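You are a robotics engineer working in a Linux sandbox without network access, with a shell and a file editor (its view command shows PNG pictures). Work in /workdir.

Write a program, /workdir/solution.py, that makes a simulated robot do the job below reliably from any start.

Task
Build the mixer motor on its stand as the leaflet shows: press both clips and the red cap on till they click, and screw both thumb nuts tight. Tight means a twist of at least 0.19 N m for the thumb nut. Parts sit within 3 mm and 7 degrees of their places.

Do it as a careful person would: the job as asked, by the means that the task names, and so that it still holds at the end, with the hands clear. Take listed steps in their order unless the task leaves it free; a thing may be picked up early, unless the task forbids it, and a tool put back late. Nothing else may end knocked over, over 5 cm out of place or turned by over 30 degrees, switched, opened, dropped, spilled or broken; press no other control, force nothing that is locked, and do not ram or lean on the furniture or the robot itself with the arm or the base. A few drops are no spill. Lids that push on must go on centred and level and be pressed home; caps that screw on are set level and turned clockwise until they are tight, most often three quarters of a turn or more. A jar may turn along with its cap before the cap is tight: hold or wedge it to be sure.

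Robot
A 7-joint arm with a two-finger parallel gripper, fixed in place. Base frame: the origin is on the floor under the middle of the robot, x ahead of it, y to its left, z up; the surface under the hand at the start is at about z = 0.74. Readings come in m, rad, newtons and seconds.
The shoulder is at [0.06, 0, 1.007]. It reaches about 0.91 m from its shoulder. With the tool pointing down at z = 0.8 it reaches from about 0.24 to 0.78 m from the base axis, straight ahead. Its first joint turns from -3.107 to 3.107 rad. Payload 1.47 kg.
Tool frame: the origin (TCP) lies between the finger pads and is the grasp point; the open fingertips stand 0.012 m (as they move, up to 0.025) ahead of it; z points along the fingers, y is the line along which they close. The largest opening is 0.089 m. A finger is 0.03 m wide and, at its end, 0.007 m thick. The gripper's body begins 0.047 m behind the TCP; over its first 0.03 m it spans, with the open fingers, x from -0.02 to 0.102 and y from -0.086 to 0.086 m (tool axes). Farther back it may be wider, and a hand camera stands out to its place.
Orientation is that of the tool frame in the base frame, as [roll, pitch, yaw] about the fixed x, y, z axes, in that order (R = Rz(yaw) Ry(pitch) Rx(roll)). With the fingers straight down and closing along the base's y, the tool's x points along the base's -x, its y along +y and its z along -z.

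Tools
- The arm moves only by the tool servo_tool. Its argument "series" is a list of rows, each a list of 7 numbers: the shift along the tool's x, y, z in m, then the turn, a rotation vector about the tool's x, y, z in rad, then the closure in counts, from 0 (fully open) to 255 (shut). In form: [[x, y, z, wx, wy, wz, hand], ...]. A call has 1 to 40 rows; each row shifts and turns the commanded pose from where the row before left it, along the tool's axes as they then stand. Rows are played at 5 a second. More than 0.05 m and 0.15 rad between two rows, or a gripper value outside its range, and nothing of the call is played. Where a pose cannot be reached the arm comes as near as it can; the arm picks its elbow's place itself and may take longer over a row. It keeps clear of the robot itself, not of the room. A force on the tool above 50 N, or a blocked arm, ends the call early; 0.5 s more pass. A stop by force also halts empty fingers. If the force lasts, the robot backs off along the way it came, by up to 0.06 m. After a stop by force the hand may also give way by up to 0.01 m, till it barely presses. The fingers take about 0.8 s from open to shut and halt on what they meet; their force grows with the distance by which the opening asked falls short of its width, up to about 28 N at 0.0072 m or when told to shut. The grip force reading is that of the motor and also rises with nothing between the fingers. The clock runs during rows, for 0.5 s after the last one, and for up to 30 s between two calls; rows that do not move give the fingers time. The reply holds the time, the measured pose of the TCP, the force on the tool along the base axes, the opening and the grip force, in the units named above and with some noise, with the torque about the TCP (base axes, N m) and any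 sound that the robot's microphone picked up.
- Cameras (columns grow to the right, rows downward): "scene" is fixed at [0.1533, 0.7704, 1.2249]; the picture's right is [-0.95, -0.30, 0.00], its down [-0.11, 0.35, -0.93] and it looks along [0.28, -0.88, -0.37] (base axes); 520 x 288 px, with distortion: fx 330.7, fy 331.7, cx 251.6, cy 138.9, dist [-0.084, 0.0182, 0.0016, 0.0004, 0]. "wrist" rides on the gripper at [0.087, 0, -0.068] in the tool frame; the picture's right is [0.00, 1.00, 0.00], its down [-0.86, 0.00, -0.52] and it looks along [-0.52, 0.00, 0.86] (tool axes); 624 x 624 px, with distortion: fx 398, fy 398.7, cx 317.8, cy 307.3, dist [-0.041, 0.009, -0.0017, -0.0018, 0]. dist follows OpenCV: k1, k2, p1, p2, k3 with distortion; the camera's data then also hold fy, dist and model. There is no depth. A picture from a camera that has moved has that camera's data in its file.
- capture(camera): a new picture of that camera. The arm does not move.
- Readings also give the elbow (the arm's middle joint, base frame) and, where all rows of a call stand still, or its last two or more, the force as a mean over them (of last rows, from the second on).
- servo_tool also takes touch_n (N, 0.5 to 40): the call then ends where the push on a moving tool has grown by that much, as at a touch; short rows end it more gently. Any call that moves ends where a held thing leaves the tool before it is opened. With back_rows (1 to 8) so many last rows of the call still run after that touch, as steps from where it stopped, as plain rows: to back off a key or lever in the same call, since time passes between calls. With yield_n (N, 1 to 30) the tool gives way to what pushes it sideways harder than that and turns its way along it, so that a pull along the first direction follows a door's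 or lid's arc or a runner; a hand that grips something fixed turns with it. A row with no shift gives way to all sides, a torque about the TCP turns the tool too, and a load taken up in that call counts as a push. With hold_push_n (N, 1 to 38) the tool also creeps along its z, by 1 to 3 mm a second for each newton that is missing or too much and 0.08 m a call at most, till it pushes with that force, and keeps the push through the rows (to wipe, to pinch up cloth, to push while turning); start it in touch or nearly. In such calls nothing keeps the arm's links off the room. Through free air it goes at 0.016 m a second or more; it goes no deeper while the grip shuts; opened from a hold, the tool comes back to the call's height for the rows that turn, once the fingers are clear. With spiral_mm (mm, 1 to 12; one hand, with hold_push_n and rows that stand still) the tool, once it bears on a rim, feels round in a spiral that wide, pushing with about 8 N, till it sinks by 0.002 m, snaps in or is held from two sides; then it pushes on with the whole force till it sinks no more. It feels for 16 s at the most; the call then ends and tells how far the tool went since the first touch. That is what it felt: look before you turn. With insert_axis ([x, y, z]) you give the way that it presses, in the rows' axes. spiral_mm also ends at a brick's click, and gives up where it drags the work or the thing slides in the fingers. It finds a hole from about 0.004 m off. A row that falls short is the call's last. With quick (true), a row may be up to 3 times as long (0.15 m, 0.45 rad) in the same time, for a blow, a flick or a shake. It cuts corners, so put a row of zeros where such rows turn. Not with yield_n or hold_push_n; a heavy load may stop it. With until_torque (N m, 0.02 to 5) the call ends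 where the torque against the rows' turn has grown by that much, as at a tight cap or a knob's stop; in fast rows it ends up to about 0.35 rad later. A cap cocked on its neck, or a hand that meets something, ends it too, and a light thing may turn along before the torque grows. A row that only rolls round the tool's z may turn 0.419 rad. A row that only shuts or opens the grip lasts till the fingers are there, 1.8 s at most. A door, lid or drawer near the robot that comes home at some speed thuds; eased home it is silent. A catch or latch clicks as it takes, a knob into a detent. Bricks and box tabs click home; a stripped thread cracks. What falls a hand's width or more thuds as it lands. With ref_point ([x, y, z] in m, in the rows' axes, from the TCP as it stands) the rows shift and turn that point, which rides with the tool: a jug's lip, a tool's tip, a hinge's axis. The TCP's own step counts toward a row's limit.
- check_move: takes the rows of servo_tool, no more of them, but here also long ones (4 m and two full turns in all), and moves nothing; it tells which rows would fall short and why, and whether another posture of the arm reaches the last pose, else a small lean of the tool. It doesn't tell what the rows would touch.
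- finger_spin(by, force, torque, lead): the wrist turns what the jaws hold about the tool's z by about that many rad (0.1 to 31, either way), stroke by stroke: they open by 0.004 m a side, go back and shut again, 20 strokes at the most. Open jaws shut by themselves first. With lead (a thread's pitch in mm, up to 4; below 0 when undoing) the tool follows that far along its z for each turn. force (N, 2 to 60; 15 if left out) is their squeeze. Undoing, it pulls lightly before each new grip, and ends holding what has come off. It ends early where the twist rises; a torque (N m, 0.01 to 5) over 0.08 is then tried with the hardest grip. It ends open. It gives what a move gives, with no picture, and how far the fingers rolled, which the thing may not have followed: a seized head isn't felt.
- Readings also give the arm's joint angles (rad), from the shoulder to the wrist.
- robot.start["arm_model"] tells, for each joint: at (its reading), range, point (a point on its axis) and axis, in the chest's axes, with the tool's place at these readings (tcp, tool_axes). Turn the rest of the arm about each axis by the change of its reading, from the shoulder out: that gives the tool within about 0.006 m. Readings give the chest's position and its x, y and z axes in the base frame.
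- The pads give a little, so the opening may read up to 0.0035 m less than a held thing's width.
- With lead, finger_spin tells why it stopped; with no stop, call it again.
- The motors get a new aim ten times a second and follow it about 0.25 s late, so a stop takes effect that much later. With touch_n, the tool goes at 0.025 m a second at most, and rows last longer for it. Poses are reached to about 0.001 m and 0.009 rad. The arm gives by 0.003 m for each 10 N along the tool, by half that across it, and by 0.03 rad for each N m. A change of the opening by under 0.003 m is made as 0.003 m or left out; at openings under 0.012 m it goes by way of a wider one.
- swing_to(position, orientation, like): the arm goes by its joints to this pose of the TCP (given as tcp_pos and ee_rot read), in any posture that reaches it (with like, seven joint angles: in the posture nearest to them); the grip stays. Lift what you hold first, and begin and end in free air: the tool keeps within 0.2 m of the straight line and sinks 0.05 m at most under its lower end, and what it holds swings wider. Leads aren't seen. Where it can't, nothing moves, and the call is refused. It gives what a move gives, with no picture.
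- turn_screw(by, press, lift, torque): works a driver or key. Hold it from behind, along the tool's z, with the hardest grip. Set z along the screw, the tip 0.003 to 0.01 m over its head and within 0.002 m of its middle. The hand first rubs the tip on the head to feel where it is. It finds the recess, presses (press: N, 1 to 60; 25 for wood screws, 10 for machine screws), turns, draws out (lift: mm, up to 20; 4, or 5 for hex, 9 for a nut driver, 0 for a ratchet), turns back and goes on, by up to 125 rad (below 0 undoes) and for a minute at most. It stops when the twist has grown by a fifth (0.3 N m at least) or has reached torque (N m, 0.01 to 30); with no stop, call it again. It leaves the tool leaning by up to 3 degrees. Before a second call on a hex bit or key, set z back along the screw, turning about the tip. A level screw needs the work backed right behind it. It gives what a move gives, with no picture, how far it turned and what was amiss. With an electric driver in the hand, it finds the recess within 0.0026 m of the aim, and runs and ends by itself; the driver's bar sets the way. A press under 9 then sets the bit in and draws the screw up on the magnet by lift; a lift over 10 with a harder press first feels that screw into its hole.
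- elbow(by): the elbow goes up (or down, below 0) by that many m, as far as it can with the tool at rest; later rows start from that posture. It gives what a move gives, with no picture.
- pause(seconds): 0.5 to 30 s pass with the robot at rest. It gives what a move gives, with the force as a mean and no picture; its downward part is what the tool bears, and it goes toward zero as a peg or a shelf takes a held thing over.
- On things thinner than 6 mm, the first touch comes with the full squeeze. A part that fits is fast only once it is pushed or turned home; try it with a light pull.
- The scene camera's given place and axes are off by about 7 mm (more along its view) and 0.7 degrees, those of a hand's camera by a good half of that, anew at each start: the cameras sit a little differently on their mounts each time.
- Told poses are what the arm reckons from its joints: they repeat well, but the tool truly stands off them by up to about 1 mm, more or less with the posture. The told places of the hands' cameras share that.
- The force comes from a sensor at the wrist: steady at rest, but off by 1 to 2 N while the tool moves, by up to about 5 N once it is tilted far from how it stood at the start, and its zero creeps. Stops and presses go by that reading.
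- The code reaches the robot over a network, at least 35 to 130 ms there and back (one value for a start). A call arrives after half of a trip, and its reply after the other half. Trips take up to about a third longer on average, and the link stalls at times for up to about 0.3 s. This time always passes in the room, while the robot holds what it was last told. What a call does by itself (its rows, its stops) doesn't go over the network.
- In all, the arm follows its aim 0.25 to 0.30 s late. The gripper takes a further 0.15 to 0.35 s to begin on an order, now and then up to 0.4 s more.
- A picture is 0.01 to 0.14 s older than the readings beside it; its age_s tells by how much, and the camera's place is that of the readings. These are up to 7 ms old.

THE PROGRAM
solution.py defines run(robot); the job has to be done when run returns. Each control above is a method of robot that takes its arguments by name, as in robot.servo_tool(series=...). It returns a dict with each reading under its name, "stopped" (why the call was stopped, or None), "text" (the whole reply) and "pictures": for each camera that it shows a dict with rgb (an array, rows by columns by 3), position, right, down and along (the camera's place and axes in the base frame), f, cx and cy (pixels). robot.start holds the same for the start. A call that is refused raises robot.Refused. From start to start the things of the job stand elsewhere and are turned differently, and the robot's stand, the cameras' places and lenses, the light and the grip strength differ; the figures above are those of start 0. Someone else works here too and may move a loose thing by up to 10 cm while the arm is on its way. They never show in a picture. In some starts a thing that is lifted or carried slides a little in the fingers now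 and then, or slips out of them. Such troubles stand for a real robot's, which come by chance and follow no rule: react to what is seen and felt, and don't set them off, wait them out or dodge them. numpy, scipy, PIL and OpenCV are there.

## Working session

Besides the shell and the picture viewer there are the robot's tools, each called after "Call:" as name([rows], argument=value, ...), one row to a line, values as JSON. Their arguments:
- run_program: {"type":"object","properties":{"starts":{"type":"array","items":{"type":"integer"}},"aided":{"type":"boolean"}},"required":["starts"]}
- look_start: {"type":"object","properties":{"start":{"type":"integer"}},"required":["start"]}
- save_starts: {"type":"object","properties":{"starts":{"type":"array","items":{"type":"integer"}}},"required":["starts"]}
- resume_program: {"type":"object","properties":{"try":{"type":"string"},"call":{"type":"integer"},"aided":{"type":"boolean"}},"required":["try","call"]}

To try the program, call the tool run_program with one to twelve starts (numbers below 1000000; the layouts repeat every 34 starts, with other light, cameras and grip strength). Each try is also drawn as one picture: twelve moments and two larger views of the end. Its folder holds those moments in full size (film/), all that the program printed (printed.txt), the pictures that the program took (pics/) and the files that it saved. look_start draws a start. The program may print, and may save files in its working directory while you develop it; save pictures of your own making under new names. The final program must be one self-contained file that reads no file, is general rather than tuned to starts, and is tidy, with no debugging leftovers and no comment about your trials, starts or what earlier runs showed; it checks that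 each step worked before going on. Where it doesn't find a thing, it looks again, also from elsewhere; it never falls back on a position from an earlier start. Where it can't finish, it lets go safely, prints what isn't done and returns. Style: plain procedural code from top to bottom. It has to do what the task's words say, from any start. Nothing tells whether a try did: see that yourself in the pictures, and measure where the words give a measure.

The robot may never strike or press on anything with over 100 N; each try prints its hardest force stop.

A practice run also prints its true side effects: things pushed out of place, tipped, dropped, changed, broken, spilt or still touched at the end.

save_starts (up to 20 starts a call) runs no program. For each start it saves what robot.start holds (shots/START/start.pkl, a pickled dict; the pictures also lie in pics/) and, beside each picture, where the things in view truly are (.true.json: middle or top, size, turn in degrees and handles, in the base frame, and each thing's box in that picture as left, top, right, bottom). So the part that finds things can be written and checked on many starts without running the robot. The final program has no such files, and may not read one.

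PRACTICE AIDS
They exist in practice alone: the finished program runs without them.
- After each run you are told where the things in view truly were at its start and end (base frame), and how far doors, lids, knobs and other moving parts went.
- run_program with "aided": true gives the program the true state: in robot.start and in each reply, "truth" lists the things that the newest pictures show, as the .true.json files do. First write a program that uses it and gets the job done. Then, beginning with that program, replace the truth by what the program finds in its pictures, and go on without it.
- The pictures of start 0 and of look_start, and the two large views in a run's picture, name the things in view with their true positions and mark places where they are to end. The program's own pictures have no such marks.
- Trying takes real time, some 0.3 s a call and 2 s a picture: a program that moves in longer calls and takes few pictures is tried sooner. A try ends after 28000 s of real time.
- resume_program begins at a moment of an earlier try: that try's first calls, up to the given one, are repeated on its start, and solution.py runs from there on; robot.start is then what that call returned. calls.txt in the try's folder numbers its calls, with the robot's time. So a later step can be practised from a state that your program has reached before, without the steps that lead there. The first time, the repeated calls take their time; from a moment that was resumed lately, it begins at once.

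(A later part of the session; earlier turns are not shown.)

```bash
cd /workdir && python lint.py 130 && wc -l src/*.py solution.py
```

```text
unused global on_level
unused global lean_of
270 135 anchor=Z * (anchor or top / 2), colours=colours.split(), stray=stray, spot=spot, grips=grips, round=round_, turns={},
317 147 CHOKE = kind_of("choke", 2, [tube(5.3, 0, 2, 16), tube(4.9, 0, 0, 18)], "copper brown dark light", ("copper brown dark light", 6.5, (10,)), [Z, X],
320 159 [grip((0, 0, 8), X, 8, (8.4, 8)), grip((0, 0, 8), Y, 16.8, (4, 8), 1), grip((0, 0, 8), Z, 16, (4, 8), 3, Y)], flips=[Z, X, Y], stray=["light"])
360 134 tone=cv2.GaussianBlur(np.sqrt(rgb.astype(np.float32) + 12) * 20, (0, 0), 0.7), blockers=[], colours=None, fields={})
808 137 if all(height_over(ground(beside), apply(forward(job, q)[0], points)) > below and arm_room(job, ground, q) > 5 for q in way):
982 136 worth = [unblocked(v, ball).mean() ** 2 / np.linalg.norm(v.pose[:3, 3] - centre) * (unblocked(v, ball).mean() > 0.4) for v in shown]
1130 132 and np.mean(hidden(kind.model.solids, apply(inverse(other), mine), apply(inverse(other), T[:3, 3] + 9999 * Z))) < 0.3
1294 131 job = Record(robot=robot, arm=arm, from_base=frame(-MAT_HEIGHT * Z), closure=0, held=None, parts=[], lost_at=[], keep_clear=[],
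1336 132 if all_found(job) and not any(p.kind is kind and p.doubts > 1 for p in loose_parts(job)) or not near and not missing(job, kind):
1343 140 ((-70, -40, 0), [(-320, 200), (-230, 220), (-250, -50), (-80, 30), (80, 30), (250, -50), (270, 220), (350, 200)])):
1422 134 return room, np.array([least(opened[::2], where.bare(2)), least(opened[::2], where.bare(4)), least(rest[::2], where.bare(8)) - 8])
1526 140 if leans[i] > (1 if screwed else 66) or abs(turned[i, 2, 1]) > 0.3 or plain[i] + 1 > limit or pinch.grip.rough and not level[i]:
1532 143 costs = plain[i] + pinch.costs + lift * (5 / (goal.fall + 2) + BOUNCE_COST * (kind is BEARING)) + MARGIN_COSTS @ (ample + lift < 0)
1575 138 for R, steady in sorted(rests, key=lambda rest: round(tilt_of(kind, frame(R=rest[0]))))[kind is ARMATURE:1 if upright_only else None]:
1700 138 so, otherwise = (fit(BRUSH.model, T, [view], (1, 1, 1, 0, 0, 3), (4, 3, 2, 2), pivot=BRUSH.middle)[1] for T in (part.pose, other))
1752 133 if distance < 2.5 and angle < 4 or hand_room(site(job, part, part.pose), pick, move.grip.width, move.gap, np.zeros(3))[0] > -1.5:
1802 147 starts = [shifted(about @ frame(R=rot(Y, angle)) @ inverse(about) @ T, 4 * down) for angle in (0, -3, 3, -6, 6, -10, 10, -15, 15, -21, 21)]
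1803 133 slid = best_of([T] + [S for _, S in sweep(kind.model, starts, shown, 6, 0.5, 1.0, [down])[:3]], (1.5, 0.3, 1.5, 0.5, 4, 0.7))
2112 lines
   185 src/10_geometry.py
   164 src/20_models.py
   185 src/30_vision.py
   379 src/40_arm.py
   258 src/45_find.py
   203 src/50_look.py
   303 src/60_plan.py
   352 src/70_handle.py
   107 src/80_main.py
  2111 solution.py
  4247 total
```

```bash
cd /workdir && cat src/70_handle.py src/80_main.py
```

```text
# ---------------------------------------------------------------- taking a part

def focused(job, views, kind, T, without):
    return [aimed(job, view, middle_of(kind, T), 1.3 * kind.radius + 8, without) for view in views]


def on_motor(kind, T):
    middle = middle_of(kind, T)
    return np.linalg.norm(middle[:2]) < 48 and middle[2] > 17


def refit(job, part, views):
    """The score and the pose of a loose part near the pose in which it was last seen."""
    kind, T = part.kind, part.pose
    shown = focused(job, views, kind, T, [part])
    if on_motor(kind, T):
        return fit(kind.model, T, shown, (2, 2, 2, 8, 8, 8), pivot=kind.middle)[::-1]
    score, T = settled(job, kind, sweep(kind.model, [T], shown, 4, 0.5, 1.5)[0][1], shown)
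    afloat, sight = height_over(job.floor, apply(T, kind.skin)) - 0.6, middle_of(kind, T) - views[-1].pose[:3, 3]
    return score, shifted(T, sight / -sight[2] * afloat) if 0 < afloat < 3 else T


def weigh_brush(job, part, views):
    """A brush is only a little longer than high: adds up what the views tell of the way it lies."""
    other = part.pose @ BRUSH_ON_END
    for view in focused(job, views, BRUSH, part.pose, [part]):
        so, otherwise = (fit(BRUSH.model, T, [view], (1, 1, 1, 0, 0, 3), (4, 3, 2, 2), pivot=BRUSH.middle)[1] for T in (part.pose, other))
        part.sure += so - otherwise
    say(job, "weigh", part.sure)  #dev
    if part.sure < 0:
        part.pose, part.sure = other, -part.sure


def carried(kind, old, new):
    """The least motion that takes a part from the one pose to the other."""
    if kind.round:
        new = min((new @ S for S in kind.same), key=lambda T: between(old[:3, 2], T[:3, 2]))
        return frame(new[:3, 3], turn_onto(old[:3, 2], new[:3, 2]) @ old[:3, :3]) @ inverse(old)
    return min((new @ S @ inverse(old) for S in kind.same), key=angle_of)


def side_views(job, hover):
    """A picture from beside and behind a pose, with the hand turned the same way."""
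    return look_from(job, (hover @ frame(offset) for offset in
                           [(-45, 30, -45), (-45, -30, -45), (0, 45, -50), (0, -45, -50), (0, 45, -90), (0, -45, -90)]))


def lose(job, part, why):
    """Forgets where a part is, so that it is looked for there first."""
    job.lost_at.append(middle_of(part.kind, part.pose))
    part.pose, part.doubts = None, part.doubts + 1
    give_up(why)


def approach(job, part, move):
    """Brings the open hand over a part and looks closely. Gives the pose for the grip, or None if the part lies otherwise."""
    kind, start = part.kind, move.start.pose
    set_fingers(job, move.grip.width + 2 * move.gap)
    tips = apply(move.pick, hand_points(round(move.grip.width))[0])[:, 2].min()
    hover = shifted(move.pick, np.clip(apply(start, kind.skin)[:, 2].max() + 14 - tips, 25, 70) * Z)
    views = side_views(job, hover)
    for last in (False, True):
        if last:
            part.failed.append(move.pick)
            travel(job, *(carried(kind, start, part.pose) @ T for T in (hover, move.pick)))
            part.failed.pop()
            views.append(look(job))
        if views:
            score, T = refit(job, part, views)
            say(job, "refit", score, np.array(difference(kind, start, T)), middle_of(kind, T), tilt_of(kind, T), job.robot.miss(kind, T))  #dev
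            least = LIKELY - 0.04 * min(part.doubts + 2 * (kind in (BRUSH, CHOKE)), 3)
            if score < least or last and refit(job, part, views[-1:])[0] < 0.25:
                lose(job, part, f"the {kind.name} is no longer where it was")
            part.pose = T
            if last and kind is BRUSH:
                weigh_brush(job, part, views)
            distance, angle = difference(kind, start, part.pose)
            if distance > 7 or angle > 9:
                return None
    pick = carried(kind, start, part.pose) @ move.pick
    if distance < 2.5 and angle < 4 or hand_room(site(job, part, part.pose), pick, move.grip.width, move.gap, np.zeros(3))[0] > -1.5:
        return pick


def lower(job, goal, force=3.0, **options):
    """Sinks to a pose, but stops at a touch. Gives how far above the pose the tool ends."""
    glide(job, goal, touch_n=force, **options)
    return job.tool[2, 3] - goal[2, 3]


def depth_of(kind, where, T):
    """How far a part at T has to rise to be clear of all that stands round it."""
    return max(-height_over(where.bare(5), apply(T, kind.skin)), 0)


def take(job, part, move, pick):
    """Grips a part and lifts it."""
    kind, width = part.kind, move.grip.width
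    above = shifted(pick, (job.aim[2, 3] - pick[2, 3]) * Z)
    part.failed.append(pick)
    move_to(job, above)
    if lower(job, pick) > 2.5 and lower(job, pick) > 2.5:
        say(job, "blocked", job.tool[:3, 3] - pick[:3, 3], np.array(job.reply["contact_force"]))  #dev
        move_to(job, above)
        lose(job, part, f"something is in the way of the fingers at the {kind.name}")
    set_fingers(job, 0)
    say(job, "grip", job.opening, width, job.reply["grasp_force"], np.array(job.reply["contact_force"]), job.tool[:3, 3] - pick[:3, 3])  #dev
    if not (4 if move.grip.rough else width - 3) < job.opening < width + 1.5:
        set_fingers(job, max(width, job.opening) + 2 * move.gap)
        move_to(job, above)
        lose(job, part, f"the {kind.name} was not gripped as planned")
    job.held, job.width, job.taken_at, job.grip = part, job.opening, pick, move.grip
    job.in_hand = shifted(inverse(move.pick) @ move.start.pose, (inverse(job.tool) @ pick)[:3, 3] * (1, 0, 1))
    move_to(job, shifted(job.aim, max(40, on_motor(kind, part.pose) * depth_of(kind, move.start, part.pose) + 10) * Z), stride=14)


def check_hold(job, view, suspect):
    """Finds how the part sits in the fingers now: as it was taken, rolled on the pads, or slid and swung between them."""
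    part, kind, axes = job.held, job.held.kind, view.tool[:3, :3]
    shown = focused(job, [view], kind, view.tool @ job.in_hand, [part])
    pivot = apply(inverse(job.in_hand), (0, 0, 18))

    def best_of(starts, slack):
        return max((fit(kind.model, S, shown, slack, (5, 4, 3, 2, 2, 2), axes, pivot) for S in starts), key=lambda pair: pair[1])

    T, match = best_of([view.tool @ job.in_hand], (1.2, 0.3, 0.8, 0.3, 0.6, 0.5))
    still, rolled, slid = match, (0, 0), (0, 0)  #dev
    if not kind.round and not job.grip.reach[0]:
        starts = [T @ frame(job.grip.centre, rot(Z, angle)) @ frame(-job.grip.centre) for angle in np.arange(-15, 15.1, 1.0)]
        rolled = best_of([S for _, S in sweep(kind.model, starts, shown, 0, 1)[:2]], (0.7, 0.3, 0.5, 0.3, 0.6, 0.7))
        T, match = rolled if rolled[1] > match + 0.015 else (T, match)
    if suspect or match < 0.42:
        about, down = frame(apply(T, pivot), axes), unit(axes[:, 1] * axes[2, 1] - Z)
        starts = [shifted(about @ frame(R=rot(Y, angle)) @ inverse(about) @ T, 4 * down) for angle in (0, -3, 3, -6, 6, -10, 10, -15, 15, -21, 21)]
        slid = best_of([T] + [S for _, S in sweep(kind.model, starts, shown, 6, 0.5, 1.0, [down])[:3]], (1.5, 0.3, 1.5, 0.5, 4, 0.7))
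        T, match = slid if slid[1] > match + 0.1 else (T, match)
    change = inverse(view.tool) @ T @ inverse(job.in_hand)  #dev
    say(job, "hold", float(still), float(max(rolled[1], slid[1])), apply(inverse(view.tool), middle_of(kind, T)) - middle_of(kind, job.in_hand), np.degrees(rotvec(change[:3, :3]))[1:], job.robot.miss(kind, T))  #dev
    job.in_hand = inverse(view.tool) @ T
    if match < 0.22:
        give_up(f"the {kind.name} does not sit in the fingers as it should")


# ---------------------------------------------------------------- setting a part down or into the motor

SHORT = 3.4


def host_error(job, seat, views):
    """How the thing that takes a part stands off the pose it was thought to have."""
    host = next((p for p in job.parts if p.fitted and p.kind is seat.host), None)
    if host:
        model, T, shown = host.kind.model, host.pose, focused(job, views, host.kind, host.pose, [host])
    else:
        model, T, shown = STAND, np.eye(4), [aimed(job, view, 70 * Z, 110, [STAND]) for view in views]
    found, match = fit(model, T, shown, (1, 1, 0.7, 0, 0, 1 if seat.host is PLATE else 0), (4, 3, 2, 2))
    say(job, "host", match, found[:3, 3] - T[:3, 3], np.degrees(rotvec((found @ inverse(T))[:3, :3]))[2])  #dev
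    return found @ inverse(T) if match > 0.25 else np.eye(4)


def placing_pose(job, move):
    """The tool's pose that has the held part at the goal, and how far above that the hand has to stop."""
    kind = job.held.kind
    exact, options = carried(kind, job.aim @ job.in_hand, move.end) @ job.aim, []
    for turn in (0, 4, -4, 8, -8, 15, -15) if kind.round else (0,):
        T = move.end @ frame(R=rot(Z, turn)) @ inverse(move.end) @ exact
        options.append((T, max(-hand_room(move.goal, T, move.grip.width, 3, np.zeros(3))[0], 0), abs(turn) / 10))
    T, lift, _ = min(options, key=lambda option: option[1] + option[2])
    change = inverse(shifted(move.place, -move.lift * Z)) @ exact
    if lift > move.goal.fall + 2.5 and np.linalg.norm(change[:3, 3]) < 2.5 and angle_of(change) < 2.5:
        T, lift = exact, move.lift + 1
    if lift > move.goal.fall + 2.5 or all(posture(job, shifted(T, lift * Z), near) is None for near in (job.joints, None)):
        say(job, "lift", lift)  #dev
        give_up(f"there is no room for the hand to set the {kind.name} down")
    return T, lift


def feel_in(job, place):
    """Lets a part that bears on a rim feel for its way in. Gives how far above its place the tool ends."""
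    note(job, job.robot.servo_tool(series=[[0.0] * 6 + [job.closure]] * 3, hold_push_n=6, spiral_mm=3,
                                   insert_axis=(job.aim[:3, :3].T @ -Z).tolist()))
    say(job, "spiral", job.tool[:3, 3] - place[:3, 3], np.array(job.reply["contact_force"]))  #dev
    job.aim = job.tool
    return job.tool[2, 3] - place[2, 3]


def insert(job, place, seat, may_feel):
    """Lowers the held part till it rests, or the hand has to stop. Tells whether it got to its place."""
    bottom = place[2, 3] - 2
    short = lower(job, shifted(place, -2 * Z)) - 2
    say(job, "set", short, bool(job.reply["stopped"]), (job.tool[:3, 3] - place[:3, 3])[:2], (job.tool @ job.in_hand)[:3, 3])  #dev
    if not seat:
        return short < SHORT + 2
    if short > SHORT - 1 or seat.kind is NUT:
        lower(job, shifted(job.aim, (bottom - job.aim[2, 3]) * Z), 7, yield_n=1.5)
        job.aim, short = job.tool, job.tool[2, 3] - place[2, 3]
        say(job, "yield", short, bool(job.reply["stopped"]), (job.tool[:3, 3] - place[:3, 3])[:2], np.array(job.reply["contact_force"]))  #dev
    if short > SHORT and may_feel:
        short = feel_in(job, place)
        if seat.host is None and np.linalg.norm((job.tool[:3, 3] - place[:3, 3])[:2]) > 3:
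            return False
        if short > SHORT:
            short = lower(job, shifted(job.aim, (bottom - job.aim[2, 3]) * Z)) - 2
    return short < SHORT or job.clicked


def bring(job, move):
    """Carries the held part to the goal of a move and lowers it there. Gives the way back up."""
    kind, goal = job.held.kind, move.goal
    proud = THREAD if goal.seat and kind is NUT else 0
    entry = max(depth_of(kind, goal, move.end), move.lift) + 12
    hover = shifted(move.place, (entry - move.lift) * Z)
    views = side_views(job, hover) if goal.seat else []
    for attempt in range(3):
        travel(job, hover, move.place)
        if not move.grip.rough:
            views = views[:1] + [look(job)]
            check_hold(job, views[-1], attempt > 0)
        error = host_error(job, goal.seat, views) if goal.seat else np.eye(4)
        place, lift = placing_pose(job, move)
        lift = max(lift, proud)
        place = error @ shifted(place, lift * Z)
        hover = shifted(place, (entry - lift) * Z)
        move_to(job, hover)
        if insert(job, place, goal.seat, attempt > 0):
            return (entry - lift + 25) * Z
        move_to(job, shifted(job.aim, (hover[2, 3] - job.aim[2, 3]) * Z), stride=10)
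        if not goal.seat:
            job.lost_at.append(move.end[:3, 3])
            break
    give_up(f"the {kind.name} does not go to its place")


def press_home(job, most):
    """Pushes down in small steps till a click is heard or the push has grown to the given force."""
    start, rest = job.aim, job.reply["contact_force"][2]
    for depth in np.arange(2, 28, 0.8):
        if job.clicked or job.reply["contact_force"][2] - rest > most or not glide(job, shifted(start, -depth * Z)):
            break
    say(job, "press", job.clicked, depth, np.array(job.reply["contact_force"]), job.tool[:3, 3] - start[:3, 3])  #dev
    glide(job, start)
    return job.clicked


def over_motor(job, part, point, turns, opening):
    """Brings the hand, pointing down, 30 mm over the pose that has its fingertips at a point. Gives that pose, or None."""
    ground = obstacles(job, [part])
    points = np.vstack(hand_points(round(opening)))
    for yaw, aside in sorted(turns, key=lambda turn: angle_of(job.aim[:3, :3].T @ rot(Z, turn[0]) @ DOWN)):
        T = frame(point + aside + tip_ahead(opening) * Z, rot(Z, yaw) @ DOWN)
        joints = posture(job, T)
        if joints is not None and arm_room(job, ground, joints) > 0 and height_over(ground(3), apply(T, points)) > -2:
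            set_fingers(job, opening)
            travel(job, shifted(T, 30 * Z), T)
            return T


def press_with_tips(job, part, force):
    """Pushes a part down with the shut fingers. Tells whether it clicked."""
    top = apply(part.pose, part.kind.top * Z)
    outward = np.sign(top[1]) * Y * 8 * (part.kind is CLIP)
    T = over_motor(job, part, top, [(0, 0), (180, 0), (90, outward), (270, outward)], 0)
    if T is None:
        return False
    clicked = lower(job, shifted(T, -5 * Z)) < 12 and press_home(job, force)
    move_to(job, shifted(job.aim, 45 * Z), stride=20)
    return clicked


def twists_to(job, torque):
    """Turns the nut on slowly with the hardest grip. Tells whether the twist rose to the given torque."""
    if job.joints[6] > 1.5:
        glide(job, job.aim @ frame(R=rot(Z, -75)))
    set_fingers(job, 0)
    rows = [[0.0] * 5 + [0.045, job.closure]] * 25
    reached = job.opening > 20 and "torque" in str(note(job, job.robot.servo_tool(series=rows, until_torque=torque))["stopped"])
    say(job, "twist", torque, reached, job.opening, job.joints, job.reply["stopped"])  #dev
    job.aim = job.tool
    set_fingers(job, 38)
    return reached


def screw_down(job, seat):
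    """Spins the nut between the fingers till it bears, then tightens it. Tells whether it is tight."""
    for _ in range(6):
        reply = note(job, job.robot.finger_spin(by=31, torque=0.15, lead=1.0))
        job.aim, job.closure = job.tool, counts_for(job.opening)
        say(job, "spin", reply.get("fingers rolled"), job.tool[:3, 3], reply["stopped"])  #dev
        if (reply["stopped"] or reply["fingers rolled"] < 12) and any(twists_to(job, torque) for torque in TWISTS):
            return True
        if job.tool[2, 3] - tip_ahead(job.opening) < seat.pose[2, 3] + 15 or "nothing" in str(reply["stopped"]):
            break
    return False


def tighten(job, part, seat):
    """Takes hold of a nut that is on its stud and screws it down. Tells whether it is tight."""
    T = over_motor(job, part, np.r_[seat.pose[:2, 3], part.pose[2, 3] + 20.5], [(yaw, 0) for yaw in range(0, 360, 30)], 38)
    if T is None:
        return False
    tight = lower(job, T) < 2.5 and screw_down(job, seat)
    move_to(job, shifted(job.aim, 45 * Z), stride=20)
    return tight


def seen_in_seat(job, part, seat):
    """Looks at a part that was let go over its seat. Tells whether it sits there; if not, notes where it is."""
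    kind, views = part.kind, [look(job)] + side_views(job, job.aim)
    error = np.eye(4) if kind is ARMATURE else host_error(job, seat, views)
    home = min(alike_poses(kind, seat.pose), key=lambda T: angle_of(inverse(T) @ part.pose))
    shown = focused(job, views, kind, home, [part])
    match = fit(kind.model, error @ home, shown, (0.7, 0.7, 1, 1, 1, 1), (4, 3, 2, 2))[1]
    tilts = [np.eye(3)] + [rot(rot(Z, a) @ X, 16) for a in range(0, 360, 45)]
    starts = [error @ home @ frame(kind.middle + up * Z, R) @ frame(-kind.middle) for R in tilts for up in (0, 3, 6, 10)]
    T, best = max((fit(kind.model, S, shown, (1.5, 1.5, 2, 6, 6, 4), (4, 3, 2, 2, 2), pivot=kind.middle)
                   for _, S in sweep(kind.model, starts, shown, 4, 0.7)[:5]), key=lambda pair: pair[1])
    distance, angle = difference(kind, inverse(error) @ T, home)
    say(job, "inspect", match, best, (inverse(error) @ T)[:3, 3] - home[:3, 3], angle, "true", job.robot.miss(kind, home))  #dev
    seated = max(match, best) > 0.34 and (best < match + 0.14 or distance < 4 and angle < 6)
    part.pose = home if seated else T
    if not seated and best < 0.4:
        lose(job, part, f"the {kind.name} is not in its place")
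    return seated


def make_sure(job, part, seat, fast):
    """Checks a part that was let go over its seat, and helps it home if it is nearly there."""
    kind = part.kind
    for helps_left in range(1 if kind is CLIP else 2, -1, -1):
        part.fitted = seen_in_seat(job, part, seat) and fast
        distance, angle = difference(kind, part.pose, seat.pose)
        if part.fitted or not helps_left or distance > 4 + THREAD or angle > (9 if kind is CLIP else 20):
            return
        fast = tighten(job, part, seat) if kind is NUT else press_with_tips(job, part, 12 if fast else 32) or fast


def put(job, part, move):
    """Sets the held part down at the goal of a move; in its seat, also makes it fast and checks it."""
    kind, seat, job.clicked = part.kind, move.goal.seat, False
    up = bring(job, move)
    if hasattr(job.robot, "hook"): job.robot.hook(job, part, move)  #dev
    job.held, part.pose, part.failed = None, move.end, []
    fast = not seat or kind not in (CLIP, CAP, NUT) or (screw_down(job, seat) if kind is NUT else press_home(job, 24))
    set_fingers(job, move.grip.width + 6)
    move_to(job, shifted(job.aim, up), stride=20)
    if seat:
        make_sure(job, part, seat, fast)
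    elif move.grip.rough or not move.goal.steady:
        job.lost_at.append(move.end[:3, 3] * (1, 1, 0))
        part.pose = None


# ---------------------------------------------------------------- the job

def rise(job):
    """Lifts the hand straight up, clear of the motor and the loose parts."""
    depth = -height_over(obstacles(job, [job.held])(8), apply(job.aim, load_points(job)))
    glide(job, shifted(job.aim, np.clip(depth + 30, 0, 170) * Z), stride=20)


def recover(job):
    """After a mishap: puts back what is still in the fingers, notes where to look, and lifts the hand clear."""
    part, job.held = job.held, None
    note(job, job.robot.pause(seconds=1))
    job.aim = job.tool
    if part:
        place = job.tool[:3, 3] * (1, 1, 0)
        if job.opening > 2:
            job.held, job.width, place = part, job.opening, middle_of(part.kind, part.pose)
            rise(job)
            travel(job, shifted(job.taken_at, 45 * Z), job.taken_at)
            lower(job, job.taken_at)
            job.held = None
            set_fingers(job, job.opening + 7)
            glide(job, shifted(job.aim, 45 * Z), stride=20)
        else:
            part.failed = []
        job.lost_at.append(place)
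        part.pose = None
    rise(job)
    if abs(job.joints[2]) > 1:
        note(job, job.robot.elbow(by=0.2))


def attempt(job, step, *arguments):
    """Runs a step; after a mishap in it, brings the hand back to a safe state."""
    for action in [functools.partial(step, job, *arguments)] + [functools.partial(recover, job)] * 3:
        try:
            return action()
        except (RuntimeError, job.robot.Refused) as why:
            print(f"Trying again: {why}.")


def shift_part(job, part, move):
    say(job, "PLAN", part.kind.name, move.cost, "w", move.grip.width, "lean", round(lean_of(move.pick)), round(lean_of(move.place)), "lift", move.lift, "seat" if move.goal.seat else move.end[:3, 3])  #dev
    pick = approach(job, part, move)
    if pick is not None:
        take(job, part, move, pick)
        put(job, part, move)


def clear_stand(job, seat):
    """Moves one part away that the growing motor would hem in. Tells when there is none left."""
    if job.lost_at:
        search(job, seat.kind)
    for part in loose_parts(job):
        if not part.moves and part.kind is not seat.kind and np.linalg.norm(middle_of(part.kind, part.pose)[:2]) < 170:
            move = part.kind is not ARMATURE and move_ahead(job, part)
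            if move:
                return shift_part(job, part, move)
            part.moves = 1
    return True


def work_on(job, seat):
    """Takes the next step toward filling a seat."""
    if job.lost_at or missing(job, seat.kind):
        search(job, seat.kind)
    if missing(job, seat.kind):
        job.patience -= 5
        give_up(f"the {seat.kind.name} was not found")
    shift_part(job, *choose_move(job, seat))


def fitted_count(job):
    return sum(part.fitted for part in job.parts)


def build(job):
    for number, seat in enumerate(SEATS):
        if fitted_count(job) == number: job.robot.checkpoint(job, number)  #dev
        if number < 2:
            any(attempt(job, clear_stand, seat) for _ in range(12))
        job.keep_clear, job.patience = [], 16
        while fitted_count(job) == number and job.patience > 0:
            job.patience -= 1
            attempt(job, work_on, seat)
        if fitted_count(job) == number:
            break


def stand_back(job):
    """Takes the open hand up and away from the work."""
    if job.held:
        recover(job)
    rise(job)
    set_fingers(job, 90)
    look_at(job, np.array([0, -60, 60.0]), 330, leans=(22, 10, 35))


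def run(robot):
    job = begin(robot)
    if any(attempt(job, survey) for _ in range(2)):
        build(job)
    attempt(job, stand_back)
    left = [seat.kind.name for seat in SEATS[fitted_count(job):]]
    print("Not done: " + ", ".join(left) if left else "The motor is built.")
```

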